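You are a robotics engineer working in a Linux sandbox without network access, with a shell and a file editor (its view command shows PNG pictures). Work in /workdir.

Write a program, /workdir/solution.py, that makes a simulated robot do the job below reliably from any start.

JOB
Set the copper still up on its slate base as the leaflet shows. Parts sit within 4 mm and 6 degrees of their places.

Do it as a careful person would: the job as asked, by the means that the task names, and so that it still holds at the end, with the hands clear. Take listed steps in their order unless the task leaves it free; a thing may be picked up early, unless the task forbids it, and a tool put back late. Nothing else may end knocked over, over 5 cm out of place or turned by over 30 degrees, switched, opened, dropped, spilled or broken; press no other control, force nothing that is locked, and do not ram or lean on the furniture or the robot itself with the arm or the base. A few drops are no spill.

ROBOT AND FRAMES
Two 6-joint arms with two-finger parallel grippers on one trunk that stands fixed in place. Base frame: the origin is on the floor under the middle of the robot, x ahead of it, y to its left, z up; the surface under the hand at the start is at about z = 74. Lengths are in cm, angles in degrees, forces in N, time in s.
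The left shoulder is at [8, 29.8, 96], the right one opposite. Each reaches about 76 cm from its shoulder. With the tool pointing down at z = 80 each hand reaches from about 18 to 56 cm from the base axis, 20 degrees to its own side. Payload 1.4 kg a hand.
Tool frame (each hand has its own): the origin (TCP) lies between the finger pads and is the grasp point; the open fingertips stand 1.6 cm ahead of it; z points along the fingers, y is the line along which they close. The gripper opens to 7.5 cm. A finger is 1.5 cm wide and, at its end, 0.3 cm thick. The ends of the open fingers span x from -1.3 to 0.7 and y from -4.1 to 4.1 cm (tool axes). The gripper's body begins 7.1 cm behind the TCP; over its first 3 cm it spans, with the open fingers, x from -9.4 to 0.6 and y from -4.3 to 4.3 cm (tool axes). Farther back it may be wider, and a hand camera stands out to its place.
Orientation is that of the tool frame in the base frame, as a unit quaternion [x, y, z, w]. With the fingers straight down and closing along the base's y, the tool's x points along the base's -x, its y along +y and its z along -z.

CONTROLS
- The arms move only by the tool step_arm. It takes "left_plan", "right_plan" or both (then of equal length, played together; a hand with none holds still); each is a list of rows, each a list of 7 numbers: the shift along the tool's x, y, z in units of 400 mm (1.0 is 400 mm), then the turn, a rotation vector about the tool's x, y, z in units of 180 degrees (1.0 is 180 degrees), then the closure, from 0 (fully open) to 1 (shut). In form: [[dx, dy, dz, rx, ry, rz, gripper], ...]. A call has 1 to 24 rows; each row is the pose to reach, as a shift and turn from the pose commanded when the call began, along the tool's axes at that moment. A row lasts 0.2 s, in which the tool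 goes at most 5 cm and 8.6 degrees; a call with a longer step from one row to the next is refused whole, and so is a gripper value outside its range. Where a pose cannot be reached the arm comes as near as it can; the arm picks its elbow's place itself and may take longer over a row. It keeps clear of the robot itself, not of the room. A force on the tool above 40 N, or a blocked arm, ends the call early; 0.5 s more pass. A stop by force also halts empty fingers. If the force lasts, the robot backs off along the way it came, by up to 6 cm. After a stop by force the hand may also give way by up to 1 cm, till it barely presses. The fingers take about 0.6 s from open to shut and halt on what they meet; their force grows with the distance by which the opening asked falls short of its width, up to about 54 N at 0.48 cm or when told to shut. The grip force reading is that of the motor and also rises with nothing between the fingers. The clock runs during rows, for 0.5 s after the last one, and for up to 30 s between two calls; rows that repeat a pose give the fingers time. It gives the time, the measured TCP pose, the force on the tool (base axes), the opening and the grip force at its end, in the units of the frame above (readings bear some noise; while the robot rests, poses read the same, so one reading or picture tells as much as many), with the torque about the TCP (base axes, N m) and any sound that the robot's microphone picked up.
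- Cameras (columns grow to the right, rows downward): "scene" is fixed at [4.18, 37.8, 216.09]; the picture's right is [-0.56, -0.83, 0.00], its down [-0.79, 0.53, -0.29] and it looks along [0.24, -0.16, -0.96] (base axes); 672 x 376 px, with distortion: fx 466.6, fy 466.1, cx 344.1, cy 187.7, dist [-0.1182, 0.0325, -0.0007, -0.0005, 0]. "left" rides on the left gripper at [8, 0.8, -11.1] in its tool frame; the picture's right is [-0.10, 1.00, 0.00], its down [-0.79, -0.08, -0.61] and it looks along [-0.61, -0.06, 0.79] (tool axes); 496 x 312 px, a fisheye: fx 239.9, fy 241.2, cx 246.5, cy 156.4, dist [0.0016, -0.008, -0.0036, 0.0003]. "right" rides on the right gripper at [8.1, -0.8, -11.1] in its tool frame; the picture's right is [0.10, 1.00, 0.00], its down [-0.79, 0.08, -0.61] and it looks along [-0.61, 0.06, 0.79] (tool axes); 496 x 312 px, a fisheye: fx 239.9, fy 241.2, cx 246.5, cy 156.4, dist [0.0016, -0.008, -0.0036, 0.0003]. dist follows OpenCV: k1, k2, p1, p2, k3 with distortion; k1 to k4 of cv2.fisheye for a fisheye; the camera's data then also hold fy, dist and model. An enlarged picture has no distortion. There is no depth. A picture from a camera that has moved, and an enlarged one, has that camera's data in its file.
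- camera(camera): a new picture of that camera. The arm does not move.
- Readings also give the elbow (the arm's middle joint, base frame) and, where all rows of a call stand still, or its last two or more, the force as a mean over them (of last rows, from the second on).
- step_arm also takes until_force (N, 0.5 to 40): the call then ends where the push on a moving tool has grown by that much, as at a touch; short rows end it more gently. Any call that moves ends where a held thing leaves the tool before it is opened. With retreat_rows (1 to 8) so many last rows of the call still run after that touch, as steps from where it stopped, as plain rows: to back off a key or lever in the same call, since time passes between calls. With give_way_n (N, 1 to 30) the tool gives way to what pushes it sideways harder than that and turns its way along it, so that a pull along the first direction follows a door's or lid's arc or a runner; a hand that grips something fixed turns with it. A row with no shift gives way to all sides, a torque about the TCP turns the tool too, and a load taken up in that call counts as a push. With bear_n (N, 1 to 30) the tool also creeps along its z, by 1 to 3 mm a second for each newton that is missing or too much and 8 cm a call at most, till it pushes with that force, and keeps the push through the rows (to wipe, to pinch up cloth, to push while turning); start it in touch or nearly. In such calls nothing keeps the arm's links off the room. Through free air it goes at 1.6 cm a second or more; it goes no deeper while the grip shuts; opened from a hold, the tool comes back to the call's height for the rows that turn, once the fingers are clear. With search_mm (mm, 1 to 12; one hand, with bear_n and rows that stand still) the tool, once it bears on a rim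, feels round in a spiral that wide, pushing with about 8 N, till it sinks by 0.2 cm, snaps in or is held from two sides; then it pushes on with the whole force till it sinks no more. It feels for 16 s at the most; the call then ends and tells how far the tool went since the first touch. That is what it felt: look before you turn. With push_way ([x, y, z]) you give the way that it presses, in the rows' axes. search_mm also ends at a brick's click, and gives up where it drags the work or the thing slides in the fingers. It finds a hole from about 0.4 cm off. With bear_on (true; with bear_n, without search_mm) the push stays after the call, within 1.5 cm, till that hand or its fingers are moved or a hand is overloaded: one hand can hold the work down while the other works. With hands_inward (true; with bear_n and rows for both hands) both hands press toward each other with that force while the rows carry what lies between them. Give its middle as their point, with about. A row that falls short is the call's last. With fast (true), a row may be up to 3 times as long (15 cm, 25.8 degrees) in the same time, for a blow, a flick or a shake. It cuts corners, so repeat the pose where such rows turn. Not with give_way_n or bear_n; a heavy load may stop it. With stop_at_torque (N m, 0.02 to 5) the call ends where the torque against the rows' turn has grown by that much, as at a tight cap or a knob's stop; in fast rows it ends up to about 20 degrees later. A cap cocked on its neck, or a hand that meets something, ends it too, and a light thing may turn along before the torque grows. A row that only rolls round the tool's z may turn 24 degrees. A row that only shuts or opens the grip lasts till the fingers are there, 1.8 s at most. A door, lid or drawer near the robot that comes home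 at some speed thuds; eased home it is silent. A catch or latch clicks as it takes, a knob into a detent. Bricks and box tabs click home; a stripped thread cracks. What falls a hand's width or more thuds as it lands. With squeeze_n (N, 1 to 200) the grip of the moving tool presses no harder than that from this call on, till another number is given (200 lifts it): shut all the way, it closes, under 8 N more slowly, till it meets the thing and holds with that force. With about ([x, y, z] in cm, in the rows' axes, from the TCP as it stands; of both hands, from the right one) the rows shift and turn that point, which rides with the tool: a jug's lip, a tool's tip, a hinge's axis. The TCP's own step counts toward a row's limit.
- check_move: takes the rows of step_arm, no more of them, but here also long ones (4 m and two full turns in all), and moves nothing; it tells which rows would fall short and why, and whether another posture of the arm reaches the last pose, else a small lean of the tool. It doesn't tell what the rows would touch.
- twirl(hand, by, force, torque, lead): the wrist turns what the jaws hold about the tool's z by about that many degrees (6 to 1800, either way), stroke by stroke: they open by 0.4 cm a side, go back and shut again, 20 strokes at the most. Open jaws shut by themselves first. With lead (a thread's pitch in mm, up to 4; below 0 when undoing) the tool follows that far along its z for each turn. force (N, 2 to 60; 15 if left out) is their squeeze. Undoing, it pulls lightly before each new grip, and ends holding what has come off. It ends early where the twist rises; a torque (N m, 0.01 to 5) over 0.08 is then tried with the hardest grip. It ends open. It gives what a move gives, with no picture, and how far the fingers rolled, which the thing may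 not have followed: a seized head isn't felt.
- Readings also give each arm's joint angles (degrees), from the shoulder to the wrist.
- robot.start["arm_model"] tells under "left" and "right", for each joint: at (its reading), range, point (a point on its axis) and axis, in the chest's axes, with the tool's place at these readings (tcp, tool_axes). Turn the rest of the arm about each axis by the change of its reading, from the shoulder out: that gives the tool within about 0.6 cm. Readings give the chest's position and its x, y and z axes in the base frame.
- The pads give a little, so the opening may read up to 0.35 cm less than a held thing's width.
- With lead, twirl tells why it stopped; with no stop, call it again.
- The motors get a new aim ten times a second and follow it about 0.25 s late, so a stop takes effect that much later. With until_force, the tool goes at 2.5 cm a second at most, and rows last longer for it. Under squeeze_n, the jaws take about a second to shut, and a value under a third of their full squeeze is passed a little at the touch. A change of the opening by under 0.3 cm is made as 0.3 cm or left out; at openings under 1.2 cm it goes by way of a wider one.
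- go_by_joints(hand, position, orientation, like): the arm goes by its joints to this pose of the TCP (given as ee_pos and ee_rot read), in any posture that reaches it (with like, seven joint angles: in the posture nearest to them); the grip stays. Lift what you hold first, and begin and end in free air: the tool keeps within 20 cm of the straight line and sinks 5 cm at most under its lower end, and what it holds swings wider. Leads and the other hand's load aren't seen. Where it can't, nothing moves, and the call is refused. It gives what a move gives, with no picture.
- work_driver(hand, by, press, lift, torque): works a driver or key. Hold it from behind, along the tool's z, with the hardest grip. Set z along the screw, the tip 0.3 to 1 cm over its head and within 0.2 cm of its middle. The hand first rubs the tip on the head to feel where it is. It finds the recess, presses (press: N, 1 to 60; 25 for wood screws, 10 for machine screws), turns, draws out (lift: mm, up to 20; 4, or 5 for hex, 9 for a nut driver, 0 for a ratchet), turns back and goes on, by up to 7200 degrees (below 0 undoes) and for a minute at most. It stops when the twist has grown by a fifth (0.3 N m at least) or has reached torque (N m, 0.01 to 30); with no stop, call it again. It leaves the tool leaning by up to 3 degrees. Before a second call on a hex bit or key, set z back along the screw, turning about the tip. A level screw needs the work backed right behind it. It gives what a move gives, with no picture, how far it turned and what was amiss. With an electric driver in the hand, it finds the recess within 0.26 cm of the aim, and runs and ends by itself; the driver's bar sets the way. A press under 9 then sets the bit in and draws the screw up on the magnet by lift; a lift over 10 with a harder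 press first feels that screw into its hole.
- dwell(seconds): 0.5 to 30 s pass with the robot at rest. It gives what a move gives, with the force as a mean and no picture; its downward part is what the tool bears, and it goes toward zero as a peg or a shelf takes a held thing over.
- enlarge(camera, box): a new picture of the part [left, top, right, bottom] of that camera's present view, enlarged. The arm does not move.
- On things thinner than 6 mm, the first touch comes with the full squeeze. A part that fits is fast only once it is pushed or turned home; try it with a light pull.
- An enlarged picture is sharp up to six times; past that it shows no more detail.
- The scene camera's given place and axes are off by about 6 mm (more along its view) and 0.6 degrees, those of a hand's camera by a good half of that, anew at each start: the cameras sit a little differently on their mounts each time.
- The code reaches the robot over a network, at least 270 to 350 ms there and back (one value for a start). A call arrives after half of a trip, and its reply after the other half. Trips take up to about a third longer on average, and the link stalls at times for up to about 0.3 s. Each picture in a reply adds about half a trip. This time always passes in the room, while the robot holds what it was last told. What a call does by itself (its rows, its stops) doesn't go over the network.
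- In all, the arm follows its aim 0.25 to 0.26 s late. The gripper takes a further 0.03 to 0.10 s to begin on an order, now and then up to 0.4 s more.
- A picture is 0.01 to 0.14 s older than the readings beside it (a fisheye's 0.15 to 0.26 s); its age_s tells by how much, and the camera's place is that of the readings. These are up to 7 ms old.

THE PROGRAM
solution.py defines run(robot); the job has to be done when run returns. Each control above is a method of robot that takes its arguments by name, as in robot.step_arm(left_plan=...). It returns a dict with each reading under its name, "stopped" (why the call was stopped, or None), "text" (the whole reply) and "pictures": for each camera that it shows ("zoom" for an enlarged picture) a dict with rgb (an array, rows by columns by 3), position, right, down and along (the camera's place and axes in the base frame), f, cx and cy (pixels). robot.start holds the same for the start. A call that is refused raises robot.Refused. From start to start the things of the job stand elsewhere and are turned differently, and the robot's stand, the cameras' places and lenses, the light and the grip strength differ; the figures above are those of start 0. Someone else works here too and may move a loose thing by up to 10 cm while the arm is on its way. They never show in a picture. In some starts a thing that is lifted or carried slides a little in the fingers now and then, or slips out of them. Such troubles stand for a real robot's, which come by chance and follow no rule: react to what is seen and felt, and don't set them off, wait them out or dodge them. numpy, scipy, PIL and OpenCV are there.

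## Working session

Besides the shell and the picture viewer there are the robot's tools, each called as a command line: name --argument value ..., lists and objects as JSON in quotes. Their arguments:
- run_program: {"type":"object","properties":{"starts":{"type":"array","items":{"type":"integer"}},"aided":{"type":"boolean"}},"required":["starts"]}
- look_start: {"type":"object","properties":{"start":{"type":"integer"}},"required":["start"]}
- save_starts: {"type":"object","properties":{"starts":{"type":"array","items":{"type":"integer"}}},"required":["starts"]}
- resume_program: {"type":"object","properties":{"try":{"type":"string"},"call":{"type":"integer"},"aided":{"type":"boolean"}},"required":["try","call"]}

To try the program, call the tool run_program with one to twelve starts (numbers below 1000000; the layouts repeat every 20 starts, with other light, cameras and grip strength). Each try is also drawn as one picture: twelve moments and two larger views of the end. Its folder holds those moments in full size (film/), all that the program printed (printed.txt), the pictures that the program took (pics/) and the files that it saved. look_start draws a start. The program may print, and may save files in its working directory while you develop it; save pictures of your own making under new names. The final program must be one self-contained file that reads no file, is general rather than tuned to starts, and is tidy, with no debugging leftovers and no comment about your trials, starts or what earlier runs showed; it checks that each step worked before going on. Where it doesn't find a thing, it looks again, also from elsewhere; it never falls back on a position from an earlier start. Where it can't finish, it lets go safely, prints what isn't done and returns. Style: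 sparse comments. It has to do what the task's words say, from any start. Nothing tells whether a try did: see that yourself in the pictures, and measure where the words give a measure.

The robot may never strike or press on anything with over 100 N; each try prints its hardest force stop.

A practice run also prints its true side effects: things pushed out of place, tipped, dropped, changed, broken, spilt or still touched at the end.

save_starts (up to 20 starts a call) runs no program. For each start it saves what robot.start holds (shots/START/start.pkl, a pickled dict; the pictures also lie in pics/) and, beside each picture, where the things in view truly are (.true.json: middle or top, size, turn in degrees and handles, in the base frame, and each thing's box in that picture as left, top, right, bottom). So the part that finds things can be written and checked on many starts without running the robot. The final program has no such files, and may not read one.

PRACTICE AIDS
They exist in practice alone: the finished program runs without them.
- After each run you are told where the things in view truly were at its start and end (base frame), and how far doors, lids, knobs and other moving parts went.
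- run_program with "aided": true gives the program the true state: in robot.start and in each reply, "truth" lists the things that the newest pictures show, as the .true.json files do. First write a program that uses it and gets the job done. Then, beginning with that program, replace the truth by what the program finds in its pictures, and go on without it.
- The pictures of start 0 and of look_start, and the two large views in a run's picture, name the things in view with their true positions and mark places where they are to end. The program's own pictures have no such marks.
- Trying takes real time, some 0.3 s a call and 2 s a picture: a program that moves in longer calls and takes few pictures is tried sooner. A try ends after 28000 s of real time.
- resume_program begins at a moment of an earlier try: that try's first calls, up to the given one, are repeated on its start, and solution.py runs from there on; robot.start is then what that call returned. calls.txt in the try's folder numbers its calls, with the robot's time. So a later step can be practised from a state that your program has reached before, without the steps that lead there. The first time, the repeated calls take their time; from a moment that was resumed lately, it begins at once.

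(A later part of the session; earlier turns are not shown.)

```bash
cd /workdir; cat src/d_parts.py src/e_belief.py
```

```text
from c_match import *  # dev


# ---------------------------------------------------------------- the kit
# Each part's origin is the middle of its foot.

def slab():
    return Hull(np.vstack([box((a - 13, 13 - a), (b - 6, 6 - b), (.15 + c, 1.8 - c)).corners for a, b, c in .13 * (1 - np.eye(3))]))


def ring(r, x):
    return Lathe(r, 1.8, 2.48, 1.8, 2.48, 2.35, 2.4, 2.5, r + .15, 2.5, r, 2.35, at=(x, 0, 0))


def tripod(h):
    return Shape(Lathe(2.72, 0, 2.96, 0, 2.96, .8, 2.59, .8, 2.59, .08),
                 Lathe(2.34, h - .9, 2.96, h - .9, 2.96, h, 2.49, h, 2.34, h - .15),
                 *[box((2.62, 2.92), (-.42, .42), (.8, h - .9), yaw) for yaw in (30, 150, 270)])


def knob(foot, z):
    return Lathe(0, foot, .25, foot, .25, z - 1.2, .54, z - 1.2, .65, z - 1.07, .65, z - .1, .54, z, 0, z)


def helix():
    t = np.linspace(0, 5, 91)
    r = 2.05 * np.minimum(1, np.minimum(t, 5 - t) / 0.34)
    return Tube(np.column_stack([r * np.cos(2 * np.pi * t), r * np.sin(2 * np.pi * t), 1.93 + 1.03 * t]), 0.29)


def hole(r, x):
    return Lathe(r, 1.9, r + .1, 1.9, r + .1, 1.91, r, 2, at=(x, 0, 0))


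NECK = np.array([[-5.8, 0, 5.68], [-2.5, 0, 6.29], [2.85, 0, 5.53], [5.9, 0, 3.93], [6.5, 0, 2.9], [6.5, 0, 1.5]])

SHAPES = {
    "base": Shape(slab(), ring(1.88, -6.5), ring(1.68, 6.5)),
    "rest": Shape(box((-8.49, 8.49), (-2.2, 2.2), (0, 1.38)), box((-7.89, -5.11), (-1.39, 1.39), (1.38, 4.7))),
    "block": Shape(box((-9.5, 9.5), (-2.8, 2.8), (0, 2)), hole(.56, -7), hole(.37, 0), hole(.32, 7.5)),
    "burner": Shape(Lathe(0, 0, 1.65, 0, 1.77, .12, 1.77, 1.96, 1.57, 2.16, .49, 2.53, .49, 3.03, .32, 3.03, .32, 3.5, 0, 3.6)),
    "bottle": Shape(Lathe(0, 0, 1.52, 0, 1.58, .06, 1.58, 3.47, 1.38, 4.07, .84, 4.45, .84, 5.44, .67, 5.44, .54, 5.27,
                          .54, 4.19, 0, 4.19)),
    "funnel": Shape(Lathe(.29, 0, .37, 0, .47, .12, .47, 1.07, .88, 1.07, .88, 1.37, 1.78, 2.43, 1.78, 3.24, 1.67, 3.24,
                          1.67, 2.45, .29, .86)),
    "low tripod": tripod(5.4),
    "tall tripod": tripod(9.8),
    "pot": Shape(Lathe(0, 0, 2.14, 0, 2.18, .69, 3.1, .69, 3.87, 1.42, 4.21, 2.48, 4.21, 2.95, 3.87, 4.06, 2.8, 5.18,
                       2.8, 6.37, 2.84, 6.37, 2.84, 6.57, 2.62, 6.57, 2.62, 5.18, 2.22, 5.18, 2.22, .98, 0, .98)),
    "bucket": Shape(Lathe(0, 0, 2.16, 0, 2.2, .67, 2.78, .67, 2.78, 6.76, 2.83, 6.76, 2.83, 6.98, 2.62, 6.98, 2.62, .84, 0, .84)),
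    "steam plate": Shape(Lathe(0, 0, 2.44, 0, 2.44, .25, 0, .25), knob(.25, 2.7)),
    "coil": Shape(Lathe(0, 0, .15, 0, .29, .25, .29, 1.61, 1.19, 1.61, 1.19, 1.78, 0, 1.78), helix(),
                  Lathe(0, 7, .29, 7, .84, 7.8, .84, 9.8, .71, 9.8, .56, 9.6, .56, 8.6, 0, 8.6)),
    "column": Shape(Lathe(2.22, 0, 2.37, 0, 2.55, .78, 2.79, .78, 2.79, 5.57, 2.83, 5.57, 2.83, 5.79, 2.62, 5.79,
                          2.62, 2.58, 2.22, 2.58)),
    "basket": Shape(Lathe(0, 0, 2.32, 0, 2.44, .19, 2.44, 2.19, 2.33, 2.19, 2.33, 1.88, 0, 1.88), knob(1.89, 4.52)),
    "dome": Shape(Lathe(0, 0, 2.38, 0, 2.6, .8, 2.86, .8, 2.95, 1.64, 2.95, 2.14, 2.61, 3.07, 1.82, 3.87, 1.14, 4.33,
                        .85, 4.63, .85, 5.8, .72, 5.8, .55, 5.54, .55, 4.5, 0, 4.5)),
    "pipe": Shape(Lathe(0, 3.3, .48, 3.3, .48, 4.3, .85, 4.3, .85, 4.8, .74, 4.8, .74, 7.2, .43, 7.2, .29, 7.08, .29, 6, 0, 6,
                        at=(-6.5, 0, 0)), Tube(NECK, 0.58),
                  Lathe(0, 0, .48, 0, .48, 1, .84, 1, .84, 1.5, 0, 1.5, at=(6.5, 0, 0))),
    "thermometer": Shape(Lathe(0, 0, .12, 0, .24, .19, .24, 1.39, 1.48, 1.39, 1.6, 1.5, 1.6, 2.59, 1.43, 2.7, 0, 2.7)),
}

# In the leaflet's order: what a part sits on, where on that, how far it sinks in from the first touch,
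# and how far above its seat it is free to move sideways.
STEPS = {
    "burner": ("base", (-6.5, 0, 1.8), 0.7, 0.7),
    "bottle": ("base", (6.5, 0, 1.8), 0.7, 0.7),
    "funnel": ("bottle", (0, 0, 4.37), 1.1, 1.1),
    "low tripod": ("base", (-6.5, 0, 1.8), 0.7, 3.6),
    "tall tripod": ("base", (6.5, 0, 1.8), 0.7, 7.8),
    "pot": ("low tripod", (0, 0, 4.7), 0.7, 0.7),
    "bucket": ("tall tripod", (0, 0, 9.1), 0.7, 0.7),
    "steam plate": ("pot", (0, 0, 5.18), 1.4, 1.4),
    "coil": ("bucket", (0, 0, -0.85), 1.7, 7.9),
    "column": ("pot", (0, 0, 5.8), 0.8, 2.1),
    "basket": ("column", (0, 0, 2.58), 3.2, 3.2),
    "dome": ("column", (0, 0, 5.0), 0.8, 1.3),
    "pipe": ("dome", (0, 0, 4.8), 1.0, 1.0),
    "thermometer": ("pipe", (-6.5, 0, 5.8), 1.4, 1.4),
}

STEMS = {"funnel": 1.07, "coil": 1.61, "thermometer": 1.39}

# Heights at which a part can be pinched, each with its width there and a reluctance.
GRIPS = {
    "burner": [(2.1, 3.55, 0)],
    "bottle": [(2.9, 3.2, 0), (5.5, 1.7, 1)],
    "funnel": [(3.0, 3.6, 0)],
    "low tripod": [(5.1, 5.9, 0)],
    "tall tripod": [(9.5, 5.9, 0)],
    "pot": [(6.3, 5.7, 0)],
    "bucket": [(6.0, 5.6, 0)],
    "steam plate": [(2.3, 1.3, 0)],
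    "coil": [(9.1, 1.7, 0)],
    "column": [(4.8, 5.6, 0)],
    "basket": [(4.2, 1.3, 0)],
    "dome": [(5.7, 1.7, 0), (2.1, 5.9, 2)],
    "pipe": [(6.3, 1.5, 1)],
    "thermometer": [(2.35, 3.2, 0), (2.8, 3.2, 1)],
}


# ---------------------------------------------------------------- the hand, in the tool's axes

OPEN = 7.5
PAD = np.array([-0.15, 0.0, 0.8])
FINGER_EDGE = np.array([[.63, 1.5, -3], [.6, .76, -1.15], [.61, .26, 1.56], [.53, 0, 1.6], [-.53, 0, 1.52], [-1.71, 0, .21], [-3.45, 0, -2.5]])
FINGERTIPS = Shape(*[Tube((FINGER_EDGE + [0, OPEN / 2, 0]) * [1, side, 1], 0.0) for side in (1, -1)])


@lru_cache(maxsize=None)
def hand(width, grow=0.0):
    """Two hulls for each finger, then the body and the motor."""
    def blade(way, *rows):
        return Hull([[x + grow * np.sign(x), way * (width / 2 + y), z + grow]
                     for z, back, thick in rows for x in (back, .62) for y in (-grow, thick + grow)])
    kink = (-1.15, -2.6, .76)
    fingers = [blade(way, kink, *rows) for way in (1, -1)
               for rows in ([(1.58, -.53, .27), (.21, -1.71, .52)], [(-4.5, -4.8, 2.1), (-6.4, -4.8, 2.3)])]
    half = max(width / 2 + 2.4, 4.4)
    return Shape(*fingers, box((-9.4, .8), (-half, half), (-10, -6)), box((-7.4, -1.4), (-3, 3), (-19, -10)))


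@lru_cache(maxsize=None)
def hand_hulls(side, width):
    lens = apply(shift([8.75, 0.8 * side, -12.05]) @ turn(1, rad(-37.6)), box(*[(-1.15, 1.15)] * 3).corners)
    return [*hand(width).solids, Hull([*lens, [-1, .5, -12], [-1, -.5, -12], [-1, 0, -13]])]


@lru_cache(maxsize=None)
def hand_points(side, width):
    hulls = hand_hulls(side, width)
    return np.vstack([thinned(np.vstack([s.skin(1.5) for s in hulls[:4]]), 0.5), thinned(np.vstack([s.skin(2.5) for s in hulls[4:]]), 1)])
from d_parts import *  # dev


# ---------------------------------------------------------------- what is known, and how well
# One Kalman filter holds the errors of both arms and the poses of all things.

def carry(origin, to):
    """Turns a twist about one point into the same motion about another."""
    x, y, z = to - origin
    M = np.eye(6)
    M[3:, :3] = [[0, z, -y], [-z, 0, x], [y, -x, 0]]
    return M


def both(T):
    return np.kron(np.eye(2), T[:3, :3])


def doubt(tilt, yaw, level, height):
    return np.array([rad(tilt), rad(tilt), rad(yaw), level, level, height])


class Belief:
    def __init__(self):
        self.P, self.members = np.zeros((0, 0)), []

    def add(self, member, sigma):
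        self.members.append(member)
        self.P = np.pad(self.P, (0, len(sigma))) + np.diag(np.r_[np.zeros(len(self.P)), sigma] ** 2)
        return np.arange(len(self.P) - len(sigma), len(self.P))

    def loosen(self, slots, sigma, keep=1.0):
        self.P[slots] *= keep
        self.P[:, slots] *= keep
        self.P[slots, slots] += np.square(sigma)

    def derive(self, slots, J):
        self.P[slots] = J @ self.P
        self.P[:, slots] = self.P @ J.T

    def tie(self, thing, support, T, sigma):
        """Takes it as known that a thing lies at T in its support's axes."""
        self.correct(lambda: relative(support.frame(), thing.frame()), Match(T, H=np.diag(sigma ** -2.0), b=np.zeros(6)), 0)

    def rows(self, slots, J):
        full = np.zeros((6, len(self.P)))
        full[:, slots] = J
        return full

    def correct(self, predict, match, floor):
        """predict() gives a pose and its derivative by the state; match is the evidence on that pose."""
        total = np.zeros(len(self.P))
        for _ in range(2):
            T, J = predict()
            PJ = self.P @ J.T
            gain = PJ @ np.linalg.inv(np.eye(6) + match.H @ (J @ PJ + floor))
            step = gain @ (match.b + match.H @ (gap(T, match.T) + J @ total)) - total
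            total += step
            for member in self.members:
                member.absorb(step[member.slots])
        self.P -= gain @ match.H @ PJ.T
        self.P = (self.P + self.P.T) / 2


class Thing:
    """Its pose T is in the room's axes, or in the tool's while an arm holds it."""

    def __init__(self, belief, name, shape):
        self.belief, self.name, self.shape = belief, name, shape
        self.T, self.holder, self.known = np.eye(4), None, False
        self.slots = belief.add(self, np.zeros(6))

    def absorb(self, twist):
        self.T = nudge(self.T, twist)

    def put(self, T, sigma):
        self.T, self.holder, self.known = T, None, True
        self.belief.loosen(self.slots, sigma, keep=0)

    def loosen(self, sigma):
        self.belief.loosen(self.slots, sigma)

    def pass_to(self, arm):
        """From now on it goes with this arm, or with the room if there is none."""
        self.T, J = relative(arm.frame(arm.tool), self.frame()) if arm else self.frame()
        self.belief.derive(self.slots, J)
        (arm or self.holder).load, self.holder = arm and self, arm

    @property
    def world(self):
        return self.holder.tool() @ self.T if self.holder else self.T

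    @property
    def middle(self):
        return apply(self.world, self.shape.middle)

    def frame(self):
        if not self.holder:
            return self.T, self.belief.rows(self.slots, np.eye(6))
        tool, J = self.holder.frame(self.holder.tool)
        T = tool @ self.T
        return T, carry(tool[:3, 3], T[:3, 3]) @ J + self.belief.rows(self.slots, both(tool))


def relative(frame, other):
    """The other frame seen from the first, with its derivative by the state."""
    (A, JA), (B, JB) = frame, other
    return inv(A) @ B, both(A).T @ (JB - carry(A[:3, 3], B[:3, 3]) @ JA)


# ---------------------------------------------------------------- arms

PLAY = rad([0.2, 0.2, 0.2, 0.2, 0.25, 0.25])
ERRORS = np.r_[PLAY, rad([1.5, 3, 3, 3, 3, 3]),     # play and zero offset of each joint
               rad([1, 1, 1]), 0.5, 0.5, 0.5,       # the hand's twist in the arm's plane
               0.6, 0.6, 0.6, rad([1, 1]),          # the shoulder's place, sag with reach
               rad([0.4, 0.4, 0.4]), 0.25, 0.25, 0.7]  # the camera on its mount
SHAKE = rad([0.4, 0.0, -0.85, 1.0, 0.75, 0.7])


class Stopped(Exception):
    """A step could not be carried through."""


def camera_pose(shot):
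    return pose(Rotation.from_matrix(np.transpose([shot["right"], shot["down"], shot["along"]])).as_matrix(), shot["position"])


class Arm:
    def __init__(self, robot, belief, name):
        self.robot, self.belief, self.name, self.side = robot, belief, name, SIDE[name]
        self.e = np.zeros(len(ERRORS))
        self.slots = belief.add(self, ERRORS)
        self.q = np.zeros(6)
        self.read(robot.start)
        self.command, self.droop, self.trust = self.reading, np.zeros(6), 0
        self.closure, self.squeeze, self.load = 0.0, 25.0, None
        self.lens = robot.start["pictures"][name]
        self.mount = inv(self.reading) @ camera_pose(self.lens)

    def read(self, reply):
        self.reading = pose(Rotation.from_quat(reply[self.name + "_ee_rot"]).as_matrix(), reply[self.name + "_ee_pos"])
        before, self.q = self.q, ik(self.side, self.reading)[0]
        self.width = float(np.clip(reply[self.name + "_width"], 0, OPEN))
        keep = 0.95 * np.exp(-np.abs(self.q - before).max() / rad(15))
        self.belief.loosen(self.slots[:6], PLAY * np.sqrt(1 - keep ** 2), keep)
        self.e[:6] *= keep

    def absorb(self, change):
        self.e = self.e + change

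    def offsets(self, q, e):
        sag = np.stack([np.sin(q[..., 1]) - 0.5, np.sin(q[..., 1] + q[..., 2]) - 0.8], -1) * e[..., 21:23]
        return e[..., :6] + e[..., 6:12] + sag @ np.eye(6)[1:3]

    def twist(self, q, e):
        R = turn(2, q[..., 0])[..., :3, :3]
        return np.concatenate([(R @ e[..., 12:15, None])[..., 0], (R @ e[..., 15:18, None])[..., 0] + e[..., 18:21]], -1)

    def tool(self, q=None, e=None):
        """Where the tool truly is at these joint readings."""
        q, e = self.q if q is None else q, self.e if e is None else e
        return nudge(fk(self.side, q + self.offsets(q, e)), self.twist(q, e))

    def camera(self, q=None, e=None):
        return self.tool(q, e) @ self.mount @ nudge(np.eye(4), (self.e if e is None else e)[..., 23:])

    def frame(self, of):
        T = of()
        return T, self.belief.rows(self.slots, gap(T, of(e=self.e + 1e-4 * np.eye(len(self.e)))).T / 1e-4)

    def solve(self, T):
        """The joint readings at which the tool is truly at T, and the room (degrees) left to the nearest limit."""
        q = ik(self.side, T)[0]
        q, stretch = ik(self.side, nudge(T, -self.twist(q - self.offsets(q, self.e), self.e)))
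        q = q - self.offsets(q - self.offsets(q, self.e), self.e)
        room = np.degrees(np.minimum(q - Q_LO - rad([0, 0, 12, 0, 0, 0]), Q_HI - q).min(-1))
        return q, np.minimum(room, (stretch - 0.25) * 8)

    def play(self, Q, **options):
        """Sends the arm through these joint readings, one to a row."""
        poses = fk(self.side, np.asarray(Q) + self.droop)
        for chunk in np.array_split(poses, -(-len(poses) // 24)):
            step = gap(np.eye(4), inv(self.command) @ chunk)
            rows = np.column_stack([step[:, 3:] / 40, step[:, :3] / np.pi, np.full(len(step), self.closure)])
            reply = self.robot.step_arm(**{self.name + "_plan": rows.tolist()}, squeeze_n=self.squeeze, **options)
            self.read(reply)
            self.command = chunk[-1]
            if reply["stopped"]:
                self.command, self.droop = self.reading, np.zeros(6)
                raise Stopped(reply["stopped"])

    @property
    def aimed(self):
        return ik(self.side, self.command)[0] - self.droop

    def rows_to(self, start, goal, pace):
        steps = np.abs(gap(*(fk(self.side, np.linspace(start, goal, 21))[k:k + 20] for k in (0, 1))))
        n = int(30 * max(norm(steps[:, 3:], axis=1).max() / 4.6, norm(steps[:, :3], axis=1).max() / rad(8)) / pace) + 1
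        t = np.arange(1, n + 1) / n
        return start + np.outer(t - 0.5 * np.sin(2 * np.pi * t) / (2 * np.pi), goal - start)

    def eased(self, Q, start=0):
        """The rows from start on, with the shoulder led by its friction and a fading shake of the other joints."""
        Q = np.vstack([Q, np.tile(Q[-1], (6, 1))])
        k = np.arange(len(Q))
        way = Q[-1, 1] - (Q[start - 1, 1] if start else self.q[1])
        reach = norm(fk(self.side, Q[-1])[:2, 3] - [6, 30 * self.side])
        Q[start:-1, 1] += np.tanh(way / rad(0.1)) * rad(0.35 + 0.009 * reach)
        return Q + np.outer((k >= start) * (-1) ** k * np.minimum(1, k[::-1] / 5), SHAKE)

    def follow(self, path, settle=False):
        path = [self.aimed, *path]
        Q = np.vstack([self.rows_to(a, b, 0.7 if self.load else 1) for a, b in zip(path, path[1:])])
        self.trust = 0
        self.play(self.eased(np.vstack([Q, Q[-1:]]), len(Q)) if settle else np.vstack([Q, Q[-1:]]))

    def glide(self, goal, speed=0.5):
        """Moves the tool along a straight line and lets it settle there."""
        start = self.tool(self.aimed)
        twist = gap(start, goal)
        n = int(max(norm(twist[3:]) / speed, norm(twist[:3]) / rad(3))) + 1
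        Q, room = self.solve(nudge(start, np.outer(np.arange(1, n + 1) / n, twist)))
        if room[-1] < -1.5:
            raise Stopped("out of reach")
        self.play(self.eased(Q))

    def learn(self):
        """Notes how far the arm, hanging free, has come to rest off its aim."""
        self.trust = min(self.trust + 1, 3)
        self.droop = self.droop + (self.aimed - self.q).clip(-rad(0.8), rad(0.8)) / (self.trust + 0.5)

    def grip(self, width, squeeze=25.0):
        self.closure, self.squeeze = float(np.clip(1 - width / OPEN, 0, 1)), squeeze
        self.play([self.aimed] * 2)

    def enlarge(self, points):
        """A picture of the part of the camera's view that holds these points."""
        X = apply(inv(self.camera()), points)
        u = unit(X[:, :2]) * np.arctan2(norm(X[:, :2], axis=1), X[:, 2])[:, None] * self.lens["f"]
        u = u + [self.lens["cx"], self.lens["cy"]]
        size = np.array(self.lens["rgb"].shape[1::-1])
        low = np.clip(u.min(0), 0, size - 60)
        high = np.clip(u.max(0), low + 60, size)
        shot = self.robot.enlarge(camera=self.name, box=[int(v) for v in (*low, *high)])["pictures"]["zoom"]
        self.q = ik(self.side, camera_pose(shot) @ inv(self.mount))[0]
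        return Picture(shot)
```

```bash
cd /workdir; cat src/f_room.py src/g_see.py src/h_plan.py
```

```text
from e_belief import *  # dev


# ---------------------------------------------------------------- keeping clear

CELL, CORNER, CELLS = 0.5, np.array([0.0, -90.0]), (220, 360)
MARGINS = ((0.5, 0.3), (1.2, 0.8), (2.5, 2.5))
HIT = 100.0
BALL = np.array([[0, 0, -1], [.8, 0, -.6], [-.8, 0, -.6], [0, .8, -.6], [0, -.8, -.6]])


def cell(points):
    i = ((points[..., :2] - CORNER) / CELL + 0.5).astype(int)
    return i[..., 0].clip(0, CELLS[0] - 1), i[..., 1].clip(0, CELLS[1] - 1)


def disc(radius):
    return cv2.getStructuringElement(cv2.MORPH_ELLIPSE, (2 * round(radius / CELL) + 1,) * 2)


def arm_points(arm, q):
    joints = links(arm.side, q + arm.offsets(q, arm.e))[0]
    along = [joints[1] + t * (joints[2] - joints[1]) for t in np.linspace(0, 1, 6)] + [joints[3]]
    return (np.stack(along, -2)[..., None, :] + 4.5 * BALL).reshape(q.shape[:-1] + (-1, 3))


class Room:
    """How high things stand over each spot of the table, widened by three margins."""

    def __init__(self, ground, clouds):
        tops = np.zeros(CELLS, np.float32)
        for cloud in sorted(clouds, key=lambda c: c[:, 2].max()):
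            corners = cv2.convexHull(((cloud[:, 1::-1] - CORNER[::-1]) / CELL * 16).astype(np.int32))
            cv2.fillConvexPoly(tops, corners, float(cloud[:, 2].max()), cv2.LINE_8, 4)
        self.tops = np.maximum(tops, ground)
        self.maps = [cv2.dilate(self.tops, disc(aside)) + above for aside, above in MARGINS]

    def crowding(self, points):
        """0 where a set of points is well clear, a little where it is near, HIT or more where it touches."""
        i, j = cell(points)
        depth = [(m[i, j] - points[..., 2]).max(-1).clip(0) for m in self.maps]
        return (depth[0] > 0) * (HIT + depth[0]) + 3 * depth[1].clip(0, 1) + 0.4 * depth[2].clip(0, 2.5)

    def arm_crowding(self, arm, q, points):
        held = apply(arm.tool(q), points)
        x, y, z = np.moveaxis(held, -1, 0)
        trunk = (((x < 17) & (z < 97)) | (np.hypot(x - 6, y - 30 * arm.side) < 11)).any(-1)
        return self.crowding(np.concatenate([held, arm_points(arm, q)], -2)) + HIT * trunk

    def route(self, arm, goal, points, rng):
        """Joint waypoints from where the arm is to the goal; detours lead upward."""
        start = arm.aimed
        ends = self.arm_crowding(arm, np.array([start, goal]), points)

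        def cost(path):
            total = 0.0
            for k, (a, b) in enumerate(zip(path, path[1:])):
                length = np.abs(b - a) @ [45, 35, 30, 15, 12, 6]
                t = np.linspace(0, 1, int(length / 1.5) + 3)[1:-1]
                crowd = self.arm_crowding(arm, a + np.outer(t, b - a), points)
                if k == 0 and ends[0] >= HIT:
                    crowd[(t * length < 5) & (crowd <= ends[0] + 0.3)] = 5
                total += crowd.sum() + 0.06 * length + 0.3
            return total

        def raised(q):
            up, bend, pitch = rng.uniform([0, -.4, -.15], [.7, .7, .3]) * rng.uniform(0.15, 1)
            return (q + [rng.normal(0, 0.05), -up, bend, up - bend - pitch, 0, 0]).clip(Q_LO + rad(16), Q_HI - rad(2))

        best = [start, goal]
        least = cost(best)
        enough = 0.06 * np.abs(goal - start) @ [45, 35, 30, 15, 12, 6] + 2 + 1.5 * ends.clip(0, 5).sum()
        for k in range(150):
            if least < enough or (k >= 40 and least < HIT):
                break
            path = [start, *[raised(start + t * (goal - start)) for t in
                             ([rng.uniform()] if k % 3 == 0 else [rng.uniform(0, .25), rng.uniform(.75, 1)])], goal]
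            least, best = min((least, best), (cost(path), path), key=lambda c: c[0])
        if least >= HIT:
            raise Stopped("no clear way")
        return best[1:]
from f_room import *  # dev


SLIDE = np.array([rad(1), rad(6), rad(1), 0.3, 0.03, 0.3])


def ball(centre, radius):
    return centre + radius * unit([[x, y, z] for x in (-1, 0, 1) for y in (-1, 0, 1) for z in (-1, 0, 1)])


class Bench:
    """The arms, the things on the table, and looking at them."""

    def __init__(self, robot):
        self.belief, self.rng = Belief(), np.random.default_rng(0)
        self.arms = [Arm(robot, self.belief, name) for name in SIDE]
        self.things = {name: Thing(self.belief, name, shape) for name, shape in SHAPES.items()}
        self.ground = np.full(CELLS, TABLE, np.float32)

    def other(self, arm):
        return self.arms[arm is self.arms[0]]

    def room(self, arm=None, without=()):
        clouds = [apply(t.world, s.corners) for t in self.things.values()
                  if t.known and t.holder is not (arm or self) and t not in without for s in t.shape.solids]
        if arm:
            other = self.other(arm)
            clouds += [apply(other.tool(), s.corners) for s in hand_hulls(other.side, OPEN)]
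        return Room(self.ground, clouds)

    def body(self, arm):
        points = hand_points(arm.side, round(arm.width * 2) / 2)
        return np.vstack([points, apply(arm.load.T, arm.load.shape.corners[::3])]) if arm.load else points

    def travel(self, arm, q, settle=False):
        arm.follow(self.room(arm).route(arm, q, self.body(arm), self.rng), settle)

    def park(self, arm):
        q = arm.solve(shift([27, 50 * arm.side, 105]) @ aim(0.8 * arm.side, 0.35))[0]
        if np.abs(q - arm.q).max() > rad(10):
            self.travel(arm, q)

    def vantage(self, arm, target, distance, elevation, bearing=None, floor=0):
        """The cost and joints of a pose from which the camera sees the target past the fingers."""
        n = 700
        azimuth = np.arctan2(target[1] - 30 * arm.side, target[0] - 6)
        heading = azimuth + rad(self.rng.uniform(-95, 95, n))
        steep, off = np.clip(elevation + self.rng.normal(0, 10, n), 2, 88), self.rng.uniform(8, 22, n)
        far = distance * np.exp(self.rng.normal(0.05, 0.2, n))
        T = aim(heading, rad(52.4 + off - steep))
        sight = np.column_stack([np.cos(heading), np.sin(heading), 0 * heading]) * np.cos(rad(steep))[:, None] - np.outer(np.sin(rad(steep)), UP)
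        T[:, :3, 3] = target - far[:, None] * sight - T[:, :3, :3] @ arm.mount[:3, 3]
        q, room = arm.solve(T)
        cost = np.abs(steep - elevation) / 8 + 6 * np.abs(np.log(far / distance)) + np.abs(q - arm.q).max(1)
        if bearing is not None:
            cost += 3 * (1 - np.cos(heading - bearing))
        ok = np.flatnonzero((room > 3) & (T[:, 2, 3] > floor))
        ok = ok[np.argsort(cost[ok])[:80]]
        if not len(ok):
            return np.inf, None
        room = self.room(arm)
        line = target - np.linspace(5.5, far[ok], 20).T[..., None] * sight[ok, None]
        cost = cost[ok] + 2 * room.arm_crowding(arm, q[ok], self.body(arm)) + 3 * (room.tops[cell(line)] > line[..., 2]).any(1)
        return cost.min(), q[ok[cost.argmin()]]

    def blockers(self, arm, but=None):
        back = inv(arm.camera())
        found = [(t.shape, back @ t.world) for t in self.things.values() if t.known and t is not but]
        return found + [(hand(round(a.width, 1), 0.1), back @ a.tool()) for a in self.arms]

    def fit(self, arm, picture, thing, extra=None):
        """The thing's best match near where it is believed to be."""
        T, J = relative(arm.frame(arm.camera), thing.frame())
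        cov = J @ self.belief.P @ J.T + self.floor(thing.shape, T)
        if extra is not None:
            R = both(inv(arm.camera()) @ (thing.holder.tool() if thing.holder else np.eye(4)))
            cov = cov + R @ np.diag(np.square(extra)) @ R.T
        return picture.fit(thing.shape, T, cov, self.blockers(arm, thing))

    @staticmethod
    def floor(shape, T):
        """The errors of a match that more edge points don't remove."""
        middle = apply(T, shape.middle)
        M = carry(middle, T[:3, 3])
        cov = np.diag([rad(0.3)] * 3 + [0.015] * 3) ** 2
        cov[3:, 3:] += np.outer(middle, middle) * (0.001 + 0.008 / shape.radius) ** 2
        return M @ cov @ M.T

    def accept(self, arm, thing, match):
        self.belief.correct(lambda: relative(arm.frame(arm.camera), thing.frame()), match, self.floor(thing.shape, match.T))

    def gauge(self, arm):
        """Finds where the camera sits on the hand from the look of the open fingers."""
        def predict():
            return relative(arm.frame(arm.camera), arm.frame(arm.tool))
        picture = arm.enlarge(apply(arm.tool(), [[0, y, z] for y in (-5.5, 5.5) for z in (-4, 3)]))
        T, cov = predict()[0], np.diag([0.005] * 3 + [0.3] * 3) ** 2
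        match = max((picture.fit(FINGERTIPS, nudge(T, [0, 0, 0, 0, 0, d]), cov) for d in np.arange(-2, 2.1, 0.5)), key=lambda m: m.score)
        note("gauge", arm.name, match.score)  # dev
        if match.score > 0.7:
            self.belief.correct(predict, match, self.floor(FINGERTIPS, T))
        return match.score > 0.7

    def see(self, arm, picture, thing, keen=True):
        """Matches a thing where it is believed to be, or, if keen, somewhat off. None if it is hardly in view."""
        match = self.fit(arm, picture, thing)
        if match.count < 120:
            return None
        first = match.score  # dev
        if match.score < 0.62 and keen:
            extra = 2 * SLIDE if thing.holder else doubt(3, 6, 0.7, 0.4)
            wide = self.fit(arm, picture, thing, extra)
            if wide.score > max(match.score + 0.08, 0.5):
                match = wide
                thing.loosen(extra)
        note("see", thing.name, first, match.score, match.count)  # dev
        if match.score > (0.38 if keen else 0.5):
            self.accept(arm, thing, match)
        return match.score > 0.38

    def regard(self, arm, picture, main, focus):
        """Matches the main things and those around the focus, the nearest first. Tells which are seen."""
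        def distance(thing):
            return norm(apply(thing.world, thing.shape.skin) - focus, axis=1).min()
        around = [t for t in self.things.values() if t.known and (t in main or (not t.holder and distance(t) < 16))]
        around.sort(key=lambda t: (not t.holder, t.name == "base", distance(t)))
        seen = {thing: self.see(arm, picture, thing, thing in main and thing.name != "base") for thing in around}
        note("looked", self, arm)  # dev
        return seen
from g_see import *  # dev


# ---------------------------------------------------------------- choosing grasps

TURNS = turn(2, rad(np.arange(0, 360, 10)))


def opening(width):
    return min(round(2 * width) / 2 + 2, OPEN)


def clearance(tools, side, width, cloud):
    """The least distance between the hand, at each of its poses, and some points."""
    least = [np.zeros(0)]
    for k in range(0, len(tools), 100):
        P = apply(inv(tools[k:k + 100]), cloud).reshape(-1, 3).astype(np.float32)
        least.append(np.min([h.distance(P) for h in hand_hulls(side, width)], 0).reshape(-1, len(cloud)).min(1))
    return np.concatenate(least)


def spigots(name):
    return np.array([[-6.5, 0, 3.3], [6.5, 0, 0]] if name == "pipe" else [[0.0, 0, 0]])


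def way_out(tool):
    """Upward, as far as that leaves the pads in their planes."""
    y = tool[..., :3, 1]
    return unit(UP - y * y[..., 2:])


@lru_cache(maxsize=None)
def grasps(name):
    """Tool poses in the part's axes, by kind and by turn about the part, with each kind's width and cost."""
    kinds = []
    tilts = np.arange(-50, 81, 5)
    for height, width, cost in GRIPS[name]:
        G, cost = shift([0, 0, height]) @ aim(0, rad(tilts)), cost + np.abs(tilts - 35) / 25
        if name == "pipe":
            G, cost = (shift([-6.5, 0, 0]) @ TURNS[:, None] @ G).reshape(-1, 4, 4), np.tile(cost, len(TURNS))
        kinds.append((G, width, cost))
    if name == "pipe":
        roll, heading, tilt = rad(np.mgrid[-80:81:10, 0:181:180, -45:66:10]).reshape(3, -1)
        for k in (1, 2):
            x, _, z = NECK[k + 1] - NECK[k]
            G = shift((NECK[k] + NECK[k + 1]) / 2) @ turn(1, np.arctan2(-z, x)) @ turn(0, roll) @ aim(heading, tilt)
            kinds.append((G, 1.2, 2 * (k - 1) + np.abs(roll)))
    rows = []
    for G, width, cost in kinds:
        G = G @ shift(-PAD)
        x, y, z = np.moveaxis(apply(turn(1, rad(37.6)) @ shift([-8, 0, 11.1]) @ inv(G), spigots(name)), -1, 0)
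        unseen = np.maximum(np.abs(np.arctan2(x, z)) - rad(28), np.abs(np.arctan2(y, z)) - rad(48)).clip(0).sum(1)
        skin = SHAPES[name].skin
        ok = (clearance(G, 1, opening(width), skin) > 0.25) & (clearance(G, 1, width, skin) > -0.15)
        rows.append((G[ok], np.full(ok.sum(), width), (cost + 6 * unseen)[ok]))
    G, width, cost = map(np.concatenate, zip(*rows))
    return (G[:, None] if name == "pipe" else TURNS @ G[:, None]), width, cost


def rise(name, G):
    """How far the hand must draw back from a grasp to be well clear of the part."""
    return np.maximum(SHAPES[name].high[2] - G[..., 2, 3] + 4.0, 4.0)


class Site:
    """A pose at which a part is taken up or put down, with what it rests on there."""

    def __init__(self, support, T, sink=0.0, free=0.0):
        self.support, self.T, self.sink, self.free, self.beside = support, T, sink, free, None

    @property
    def world(self):
        return self.support.world @ self.T if self.support else self.T


class Span(Site):
    """The pipe's seat, from the dome's neck to the coil's cup."""

    def __init__(self, dome, coil):
        super().__init__(dome, None, *STEPS["pipe"][2:])
        self.beside = coil

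    @property
    def world(self):
        ends = np.array([apply(self.support.world, STEPS["pipe"][1]), apply(self.beside.world, [0, 0, 8.8])])
        x, y, z = ends[1] - ends[0]
        dip = np.arctan2(-z, np.hypot(x, y)) - np.arctan2(3.3, 13)
        return shift(ends.mean(0)) @ turn(2, np.arctan2(y, x)) @ turn(1, dip) @ shift(-spigots("pipe").mean(0))


def fold(name, cost):
    """The cost of each grasp if the part may be turned about its axis; tripods are best set as the leaflet has them."""
    least = cost.min(-1, keepdims=True) + np.zeros(cost.shape)
    if "tripod" in name:
        return np.minimum(least + 3, np.min([np.roll(cost, k, -1) for k in (0, 12, 24)], 0))
    return least


class Planner(Bench):
    def seat(self, part):
        if part.name == "pipe":
            return Span(self.things["dome"], self.things["coil"])
        support, at, sink, free = STEPS[part.name]
        return Site(self.things[support], shift(at), sink, free)

    def effort(self, arm, part, site, G, width, held=False):
        """What it costs the arm to have the part at the site with each of the grasps G."""
        tools, least = (shift(0.35 * held * UP) @ site.world @ G).reshape(-1, 4, 4), 0 if held else 3
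        q, room = arm.solve(tools)
        ok = np.flatnonzero(room > least)
        cost = np.full(len(tools), np.inf)
        if len(ok):
            above = np.maximum(rise(part.name, G).ravel()[ok], site.free + 2.5)
            room[ok] = np.minimum(room[ok], arm.solve(shift(above[:, None] * UP) @ tools[ok])[1] + 2)
        near = site.support if site.support and site.support.name in STEPS else None
        around = self.room(arm, (part, near))
        for w in np.unique(width):
            k = np.flatnonzero((room > least) & (np.broadcast_to(width, G.shape[:-2]).ravel() == w))
            if len(k):
                cost[k] = 6 * np.exp(-room[k] / 7) + around.arm_crowding(arm, q[k], hand_points(arm.side, opening(w)))
                k = k[cost[k] < HIT]
            if near and len(k):
                cloud = near.shape.skin[near.shape.skin[:, 2] > near.shape.high[2] - (9 if near.name == "pipe" else 1)]
                clear = clearance(tools[k], arm.side, opening(w), apply(near.world, cloud))
                cost[k] += HIT * (clear < 0.15) + 3 * (0.6 - clear).clip(0)
        return np.where(cost < HIT, cost, np.inf).reshape(G.shape[:-2])

    def efforts(self, part, site):
        G, width, _ = grasps(part.name)
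        return np.array([self.effort(arm, part, site, G, width[:, None]) for arm in self.arms])

    def spots(self, part, count):
        """Free places on the table where a part can stand."""
        taken = self.room(None, (part,)).tops > TABLE + 0.1
        free = cv2.distanceTransform((~taken).astype(np.uint8), cv2.DIST_L2, 5) * CELL
        points = self.rng.uniform([28, -45, TABLE], [60, 45, TABLE], (400, 3))
        merit = (free[cell(points)] - part.shape.high[0] - 2.5).clip(None, 5)
        merit[merit < 0] = -np.inf
        found = []
        while len(found) < count and np.isfinite(merit.max()):
            found.append(points[np.argmax(merit - 0.1 * np.abs(points[:, 1]))])
            merit[norm(points - found[-1], axis=1) < 10] = -np.inf
        return [Site(None, shift(p)) for p in found]

    def vacant(self, part, site):
        cloud = apply(site.world, part.shape.skin)
        return self.room(None, (part, site.support)).crowding(cloud + 0.5 * UP) < HIT

    def stations(self, part):
        """Where a part can wait for another grasp: stems go into a hole, the pipe swings round on its post."""
        rest, block = self.things["rest"], self.things["block"]
        if part.name == "pipe":
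            sites = [Site(rest, shift([-6.5, 0, 0.4]) @ T @ shift([6.5, 0, 0]), 1, 1) for T in TURNS[::3]]
        elif part.name in STEMS:
            stem = STEMS[part.name]
            sites = [Site(block, shift([-7, 0, 2 - stem]), stem, stem), Site(rest, shift([-6.5, 0, 4.7 - stem]), stem, stem)]
        else:
            return self.spots(part, 6)
        return [s for s in sites if s.support.known and self.vacant(part, s) and apply(s.world, spigots(part.name))[:, 0].min() > 24]

    def plan(self, part, goals):
        """The cost of getting the part to one of the goals with each grasp, and from each site on the way."""
        own = grasps(part.name)[2][:, None]
        value = np.min([fold(part.name, self.efforts(part, goal)) for goal in goals], 0) + own
        stations = self.stations(part)
        tables = [self.efforts(part, site) for site in stations]
        onward = []
        for _ in range(2):
            onward = [(table + value).min() + 10 for table in tables]
            value = np.min([value, *[fold(part.name, table) + own + cost for table, cost in zip(tables, onward)]], 0)
        return value, [(goal, 0) for goal in goals] + list(zip(stations, onward))
```

```bash
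cd /workdir; cat src/j_move.py dev/e7.py dev/ops.py dev/rec.py dev/names.py dev/build.sh
```

```text
from h_plan import *  # dev


# ---------------------------------------------------------------- taking up and putting down

class Lost(Stopped):
    """A thing isn't where it was."""

    def __init__(self, thing):
        super().__init__(f"the {thing.name} is not where it was")
        self.thing = thing


def offset(name, T, goal):
    """How far a part is off a goal: sideways and upward at its spigots, and its lean in degrees."""
    d = apply(inv(goal) @ T, spigots(name)) - spigots(name)
    return norm(d[:, :2], axis=1).max(), d[:, 2].max(), angle(T[:3, 2], goal[:3, 2])


class Worker(Planner):
    def below(self, site):
        """What a site rests on, from the table up."""
        things = [site.beside, site.support]
        for thing in things:
            if thing and thing.name in self.seated and self.seat(thing).support not in things:
                things.append(self.seat(thing).support)
        return [thing for thing in things[::-1] if thing]

    def watch(self, arm, part, site=None, margin=1.0):
        """Looks at a part together with the place where it is to be."""
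        support = site and site.support
        middles = [part.middle, *(apply(site.world, spigots(part.name)) if site else [])]
        points = np.vstack([apply(part.world, part.shape.corners), *[ball(p, 3.5) for p in middles]])
        points = np.vstack([ball(p, margin) for p in points[::5]])
        for _ in range(2):
            seen = self.regard(arm, arm.enlarge(points), [part, support, site and site.beside], middles[-1])
            if seen[part] and seen.get(support) is not False:
                return
        raise Lost(support if seen[part] else part)

    def pick(self, arm, part, site, G, width):
        note("pick", part.name, arm.name, G)  # dev
        self.park(self.other(arm))
        arm.grip(opening(width))
        out = shift(way_out(part.world @ G) * rise(part.name, G))
        self.travel(arm, arm.solve(out @ part.world @ G)[0], settle=True)
        part.loosen(doubt(0.2, 0.5, 0.1, 0.02))
        self.watch(arm, part, site, 3.0)
        arm.learn()
        if norm(gap(arm.tool(), out @ part.world @ G)[3:]) > 0.7:
            arm.glide(out @ part.world @ G)
            self.watch(arm, part, site)
            arm.learn()
        for _ in range(4):
            arm.glide(part.world @ G)
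            self.watch(arm, part, site)
            arm.learn()
            note("approach", gap(arm.tool(), part.world @ G))  # dev
            if norm(gap(arm.tool(), part.world @ G)[3:]) < 0.2:
                break
        arm.grip(min(width + 0.8, OPEN))
        arm.grip(0)
        note("closed", arm.width, width)  # dev
        if abs(arm.width + 0.1 - width) > 0.5:
            arm.grip(opening(width))
            arm.glide(out @ arm.tool())
            raise Lost(part)
        part.pass_to(arm)
        part.loosen(np.r_[rad([2, 2, 2]), 0.1, 0.15, 0.1])
        self.seated.discard(part.name)
        self.width = width
        arm.glide(shift((site.free + 3) * UP) @ arm.tool())
        self.watch(arm, part)

    def hover(self, arm, site, spin, height, tolerance):
        """Steers the held part to this height over its site."""
        part = arm.load
        for _ in range(5):
            arm.glide(site.world @ shift(height * UP) @ spin @ inv(part.T))
            part.loosen(0.05 * SLIDE)
            self.watch(arm, part, site)
            arm.learn()
            aside, above, lean = offset(part.name, part.world, site.world @ spin)
            note("hover", height, aside, above, lean)  # dev
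            if aside < tolerance and lean < 1.5 and abs(above - height) < 0.35:
                return

    def lower(self, arm, site, spin):
        """Lets the held part down into its site, and gives up where it catches."""
        part, goal = arm.load, site.world @ spin
        seated, depth = goal @ inv(part.T), max(site.sink - 0.55, 0.1)
        while True:
            arm.glide(shift(depth * goal[:3, 2]) @ seated, 0.25)
            part.loosen(0.2 * SLIDE)
            self.watch(arm, part)
            aside, above, lean = offset(part.name, part.world, goal)
            note("lower", depth, aside, above, lean)  # dev
            if above < 0.25 or above > depth + 0.65:
                return above < 0.25
            depth = max(depth - 2.5, 0.1) if depth > 0.4 and above < min(depth + 0.3, site.sink - 0.3) else depth - 0.3

    def place(self, arm, site, spin):
        part = arm.load
        note("place", part.name, arm.name, site)  # dev
        self.travel(arm, arm.solve(site.world @ shift((site.free + 2.5) * UP) @ spin @ inv(part.T))[0], settle=True)
        part.loosen(0.5 * SLIDE)
        self.watch(arm, part, site, 2.5)
        arm.learn()
        for height in np.arange(site.free + 1.0, site.sink + 0.9, -2.5):
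            self.hover(arm, site, spin, height, 0.25)
        for _ in range(3):
            self.hover(arm, site, spin, site.sink + 0.55, 0.13)
            if self.lower(arm, site, spin):
                break
            arm.glide(shift(1.0 * UP) @ arm.tool())
            self.jostled(site)
        else:
            self.hover(arm, site, spin, site.free + 2.5, 0.4)
            raise Stopped(f"the {part.name} would not go in")
        G = inv(part.T)
        part.pass_to(None)
        part.loosen(doubt(1.5, 1.5, 0.08, 0.15))
        arm.grip(min(self.width + 0.6, OPEN))
        arm.grip(opening(self.width))
        arm.glide(shift(way_out(arm.tool()) * rise(part.name, G)) @ arm.tool())
        self.jostled(site)
        self.watch(arm, part, site)
        aside, above, lean = offset(part.name, part.world, site.world @ spin)
        note("placed", part.name, aside, above, lean)  # dev
        if aside > 0.4 or abs(above) > 0.3 or lean > 4:
            return False
        if site.support and not site.beside:
            self.belief.tie(part, site.support, site.T @ spin, doubt(0.3, 90, 0.1, 0.03))
        return True

    def jostled(self, site):
        for thing in self.below(site):
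            thing.loosen(doubt(0.1, 0.2, 0.01 if thing.name == "base" else 0.04, 0.005))

    def transfer(self, part, goals):
        """Brings a part to one of the goals, by way of stations if need be."""
        here = self.sites.get(part.name) or Site(None, part.world)
        value, options = self.plan(part, goals)
        if not part.holder:
            G, width, _ = grasps(part.name)
            cost = self.efforts(part, Site(here.support, inv(here.support.world) @ part.world if here.support else part.world, here.sink, here.free)) + value
            if not np.isfinite(cost.min()):
                raise Stopped(f"no grasp will do for the {part.name}")
            k, kind, around = np.unravel_index(cost.argmin(), cost.shape)
            note("plan", part.name, cost.min())  # dev
            self.pick(self.arms[k], part, here, G[kind, around], width[kind])
        arm = part.holder
        spins = TURNS[:1] if part.name == "pipe" else TURNS
        odd = 3 * (np.arange(len(spins)) % 12 > 0) * ("tripod" in part.name)
        cost = np.array([self.effort(arm, part, site, spins @ inv(part.T), self.width, True) + onward + odd for site, onward in options])
        if not np.isfinite(cost.min()):
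            raise Stopped(f"there is nowhere to put the {part.name}")
        k, spin = np.unravel_index(cost.argmin(), cost.shape)
        self.sites[part.name] = options[k][0]
        return self.place(arm, options[k][0], spins[spin]) and options[k][0] in goals
from rec import *  # dev
def run(robot):
    R=Rec(robot); b=Worker(R); b.seated=set(); b.sites={}
    def know(force=None):
        for n,T in truth_poses(R.truth).items():
            t=b.things[n]
            if n in b.seated or t.holder: continue
            if not t.known or n==force or (norm(t.T[:3,3]-T[:3,3])>3 and n not in b.sites): t.put(T,doubt(.1,1,.1,.05)); R.say('KNOW '+n)
    know()
    x=np.arange(CELLS[0])[:,None]*CELL; y=np.arange(CELLS[1])*CELL-90
    b.ground[:]=TABLE+np.clip(np.minimum(x-68,y-18)*3,0,30)
    for a in b.arms: b.park(a)
    for a in b.arms:
        b.gauge(a)
        for tx,ty,d in [(55,3,50),(55,3,42),(36,4,42),(64,4,42)]+[(tx,ty*a.side+4,42) for tx,ty in ((64,24),(64,48),(36,48),(36,24))]:
            p=np.array([tx,ty,76.]); c,q=b.vantage(a,p,d,55,floor=94); b.travel(a,q); R.put('tile',tx,ty,d)
            pic=a.enlarge(ball(p,17+(d-42))); know()
            for n in ('base','pot','rest','block','tall tripod','column','bucket'):
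                if b.things[n].known: b.see(a,pic,b.things[n])
            note('looked',b,a)
        b.park(a)
    b.sites['pipe']=Site(b.things['rest'],shift([0,0,.4]),1,1)
    for n in STEPS:
        p=b.things[n]; ok=False
        for k in range(5):
            try:
                ok=b.transfer(p,[b.seat(p)])
                if ok: break
            except Lost as e:
                R.say(f'LOST {e}'); a=p.holder or b.arms[int(np.argmin([norm(x.tool()[:3,3]-p.middle) for x in b.arms]))]
                if p.holder and a.width>.5: continue
                if p.holder: p.pass_to(None)
                a.enlarge(ball(p.middle,25)); know(e.thing.name)
            except Stopped as e:
                R.say(f'STOPPED {e}')
                if 'no grasp' in str(e) or 'nowhere' in str(e): break
            except Exception: R.say(traceback.format_exc()); break
        if not ok: print('failed',n); return
        b.seated.add(n)
    for a in b.arms: b.park(a)
    print('done',R.t,time.process_time())
from names import *  # dev
def record_ops(put):
    """logs the belief's operations, so that the filter can be run again offline"""
    depth=[0]
    def wrap(cls,name,enc,after=False):
        f=getattr(cls,name); f=getattr(f,'orig',f)
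        def g(s,*a,**k):
            top=not depth[0]; depth[0]+=1
            if top and not after: put('op',name,*enc(s,*a,**k))
            try: return f(s,*a,**k)
            finally:
                depth[0]-=1
                if top and after: put('op',name,*enc(s,*a,**k))
        g.orig=f; setattr(cls,name,g)
    wrap(Thing,'put',lambda s,T,sg:(s.name,T,sg)); wrap(Thing,'loosen',lambda s,sg:(s.name,sg)); wrap(Thing,'pass_to',lambda s,a:(s.name,a and a.name))
    wrap(Bench,'see',lambda s,a,p,t,*r,**k:(a.name,t.name,r,k)); wrap(Bench,'regard',lambda s,a,p,m,f:(a.name,[t.name for t in m if t],f)); wrap(Bench,'gauge',lambda s,a:(a.name,),True)
    wrap(Belief,'tie',lambda s,a,b,T,sg:(a.name,b.name,T,sg))
from ops import *  # dev
import pickle,time,traceback
if 'HOOK' not in globals():
    HOOK=[]
    def note(*a): [h(*a) for h in HOOK]
class Rec:
    """logs all that passes"""
    def __init__(s,robot):
        s.r=robot; s.start=robot.start; s.Refused=robot.Refused; s.f=open('log.pkl','wb'); s.txt=open('log.txt','w'); s.n=0; s.np=0; s.t=0; s.truth=robot.start.get('truth'); HOOK[:]=[s.note]; s.line=''
        s.put('start',{k:v for k,v in robot.start.items()}); record_ops(s.put)
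    def put(s,*a): pickle.dump(a,s.f); s.f.flush()
    def say(s,x): s.txt.write(x+'\n'); s.txt.flush()
    def step_arm(s,**k):
        r=s.r.step_arm(**k); s.n+=1; s.t=r.get('t',0); s.put('step',s.n,k,{a:b for a,b in r.items() if a not in('pictures','text','truth')})
        if r['stopped']: s.say(f"  STOP call {s.n}: {r['stopped']} | {r['text'][:80]!r}")
        if 'sound' in r.get('text','').lower() or 'heard' in r.get('text','').lower(): s.say('  SOUND '+' '.join(l for l in r['text'].split('\n') if 'sound' in l.lower() or 'heard' in l.lower())[:100])
        return r
    def enlarge(s,**k):
        r=s.r.enlarge(**k); s.n+=1; s.np+=1; z=dict(r['pictures']['zoom']); s.truth=r.get('truth')
        z['rgb']=cv2.imencode('.jpg',z['rgb'][...,::-1],[1,97,cv2.IMWRITE_JPEG_SAMPLING_FACTOR,cv2.IMWRITE_JPEG_SAMPLING_FACTOR_444])[1]; s.put('pic',s.np,k,z,s.truth); return r
    def note(s,k,*a):
        f=lambda v:' '.join(f'{x:.2f}' for x in np.ravel(v))
        if k=='see': s.line+=f' {a[0][:6]}:{a[2]*100:.0f}'+(f'({a[1]*100:.0f})' if a[1]!=a[2] else '')
        elif k=='looked':
            b,arm=a; s.put('state',s.np,dict(arm=arm.name,q=arm.q,e=arm.e,width=arm.width,cam=arm.camera(),tool=arm.tool(),tools={x.name:(x.tool(),x.width) for x in b.arms},things={n:t.world for n,t in b.things.items() if t.known},line=s.line))
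            s.say(f'   p{s.np} c{s.n}{s.line}'); s.line=''
        elif k=='pick': s.say(f'PICK {a[0]} {a[1]} tilt {angle(a[2][:3,2],-UP):.0f} t={s.t:.0f} c{s.n} cpu {time.process_time():.0f}')
        elif k=='place': s.say(f'PLACE {a[0]} {a[1]} on {a[2].support and a[2].support.name} t={s.t:.0f} c{s.n}')
        elif k=='approach': s.say('     appr '+f(a[0][3:]))
        else: s.say('     '+k+' '+' '.join(x if isinstance(x,str) else f(x) for x in a))
import sys; sys.path.insert(0,'/workdir/src')  # dev
from j_move import *  # dev
NAMES={'slate base':'base','pipe rest':'rest','parts block':'block','spirit burner':'burner','blue bottle':'bottle','bottle funnel':'funnel','low tripod':'low tripod','tall tripod':'tall tripod','copper pot':'pot','cooling bucket':'bucket','steam plate':'steam plate','cooling coil':'coil','copper column':'column','lavender basket':'basket','copper dome':'dome','swan-neck pipe':'pipe','dial thermometer':'thermometer'}
def truth_poses(tr):
    out={}
    for t in tr:
        if t['name'] in NAMES and t['tilt']<3: out[NAMES[t['name']]]=shift([*t['centre'][:2],t['foot_top_z'][0]])@turn(2,rad(t['yaw']))
    if 'pipe' in out and 'rest' not in out: out['rest']=shift([0,0,-.4])@out['pipe']
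    if 'rest' in out and 'pipe' not in out: out['pipe']=shift([0,0,.4])@out['rest']
    return out
#!/bin/bash
# build.sh last_module_letter extra files...   (no extra files: final build, all dev lines dropped)
cd /workdir/src; last=$1; shift
if [ $# -gt 0 ]; then pat='^(from|import) .*  # dev$'; else pat='  # dev$'; fi
(for f in [a-$last]_*.py; do grep -Ev "$pat" $f; done; for f in "$@"; do echo; echo; grep -Ev "$pat" /workdir/dev/$f; done) > /workdir/solution.py
python3 -c "import ast;ast.parse(open('/workdir/solution.py').read())" && wc -l /workdir/solution.py
```

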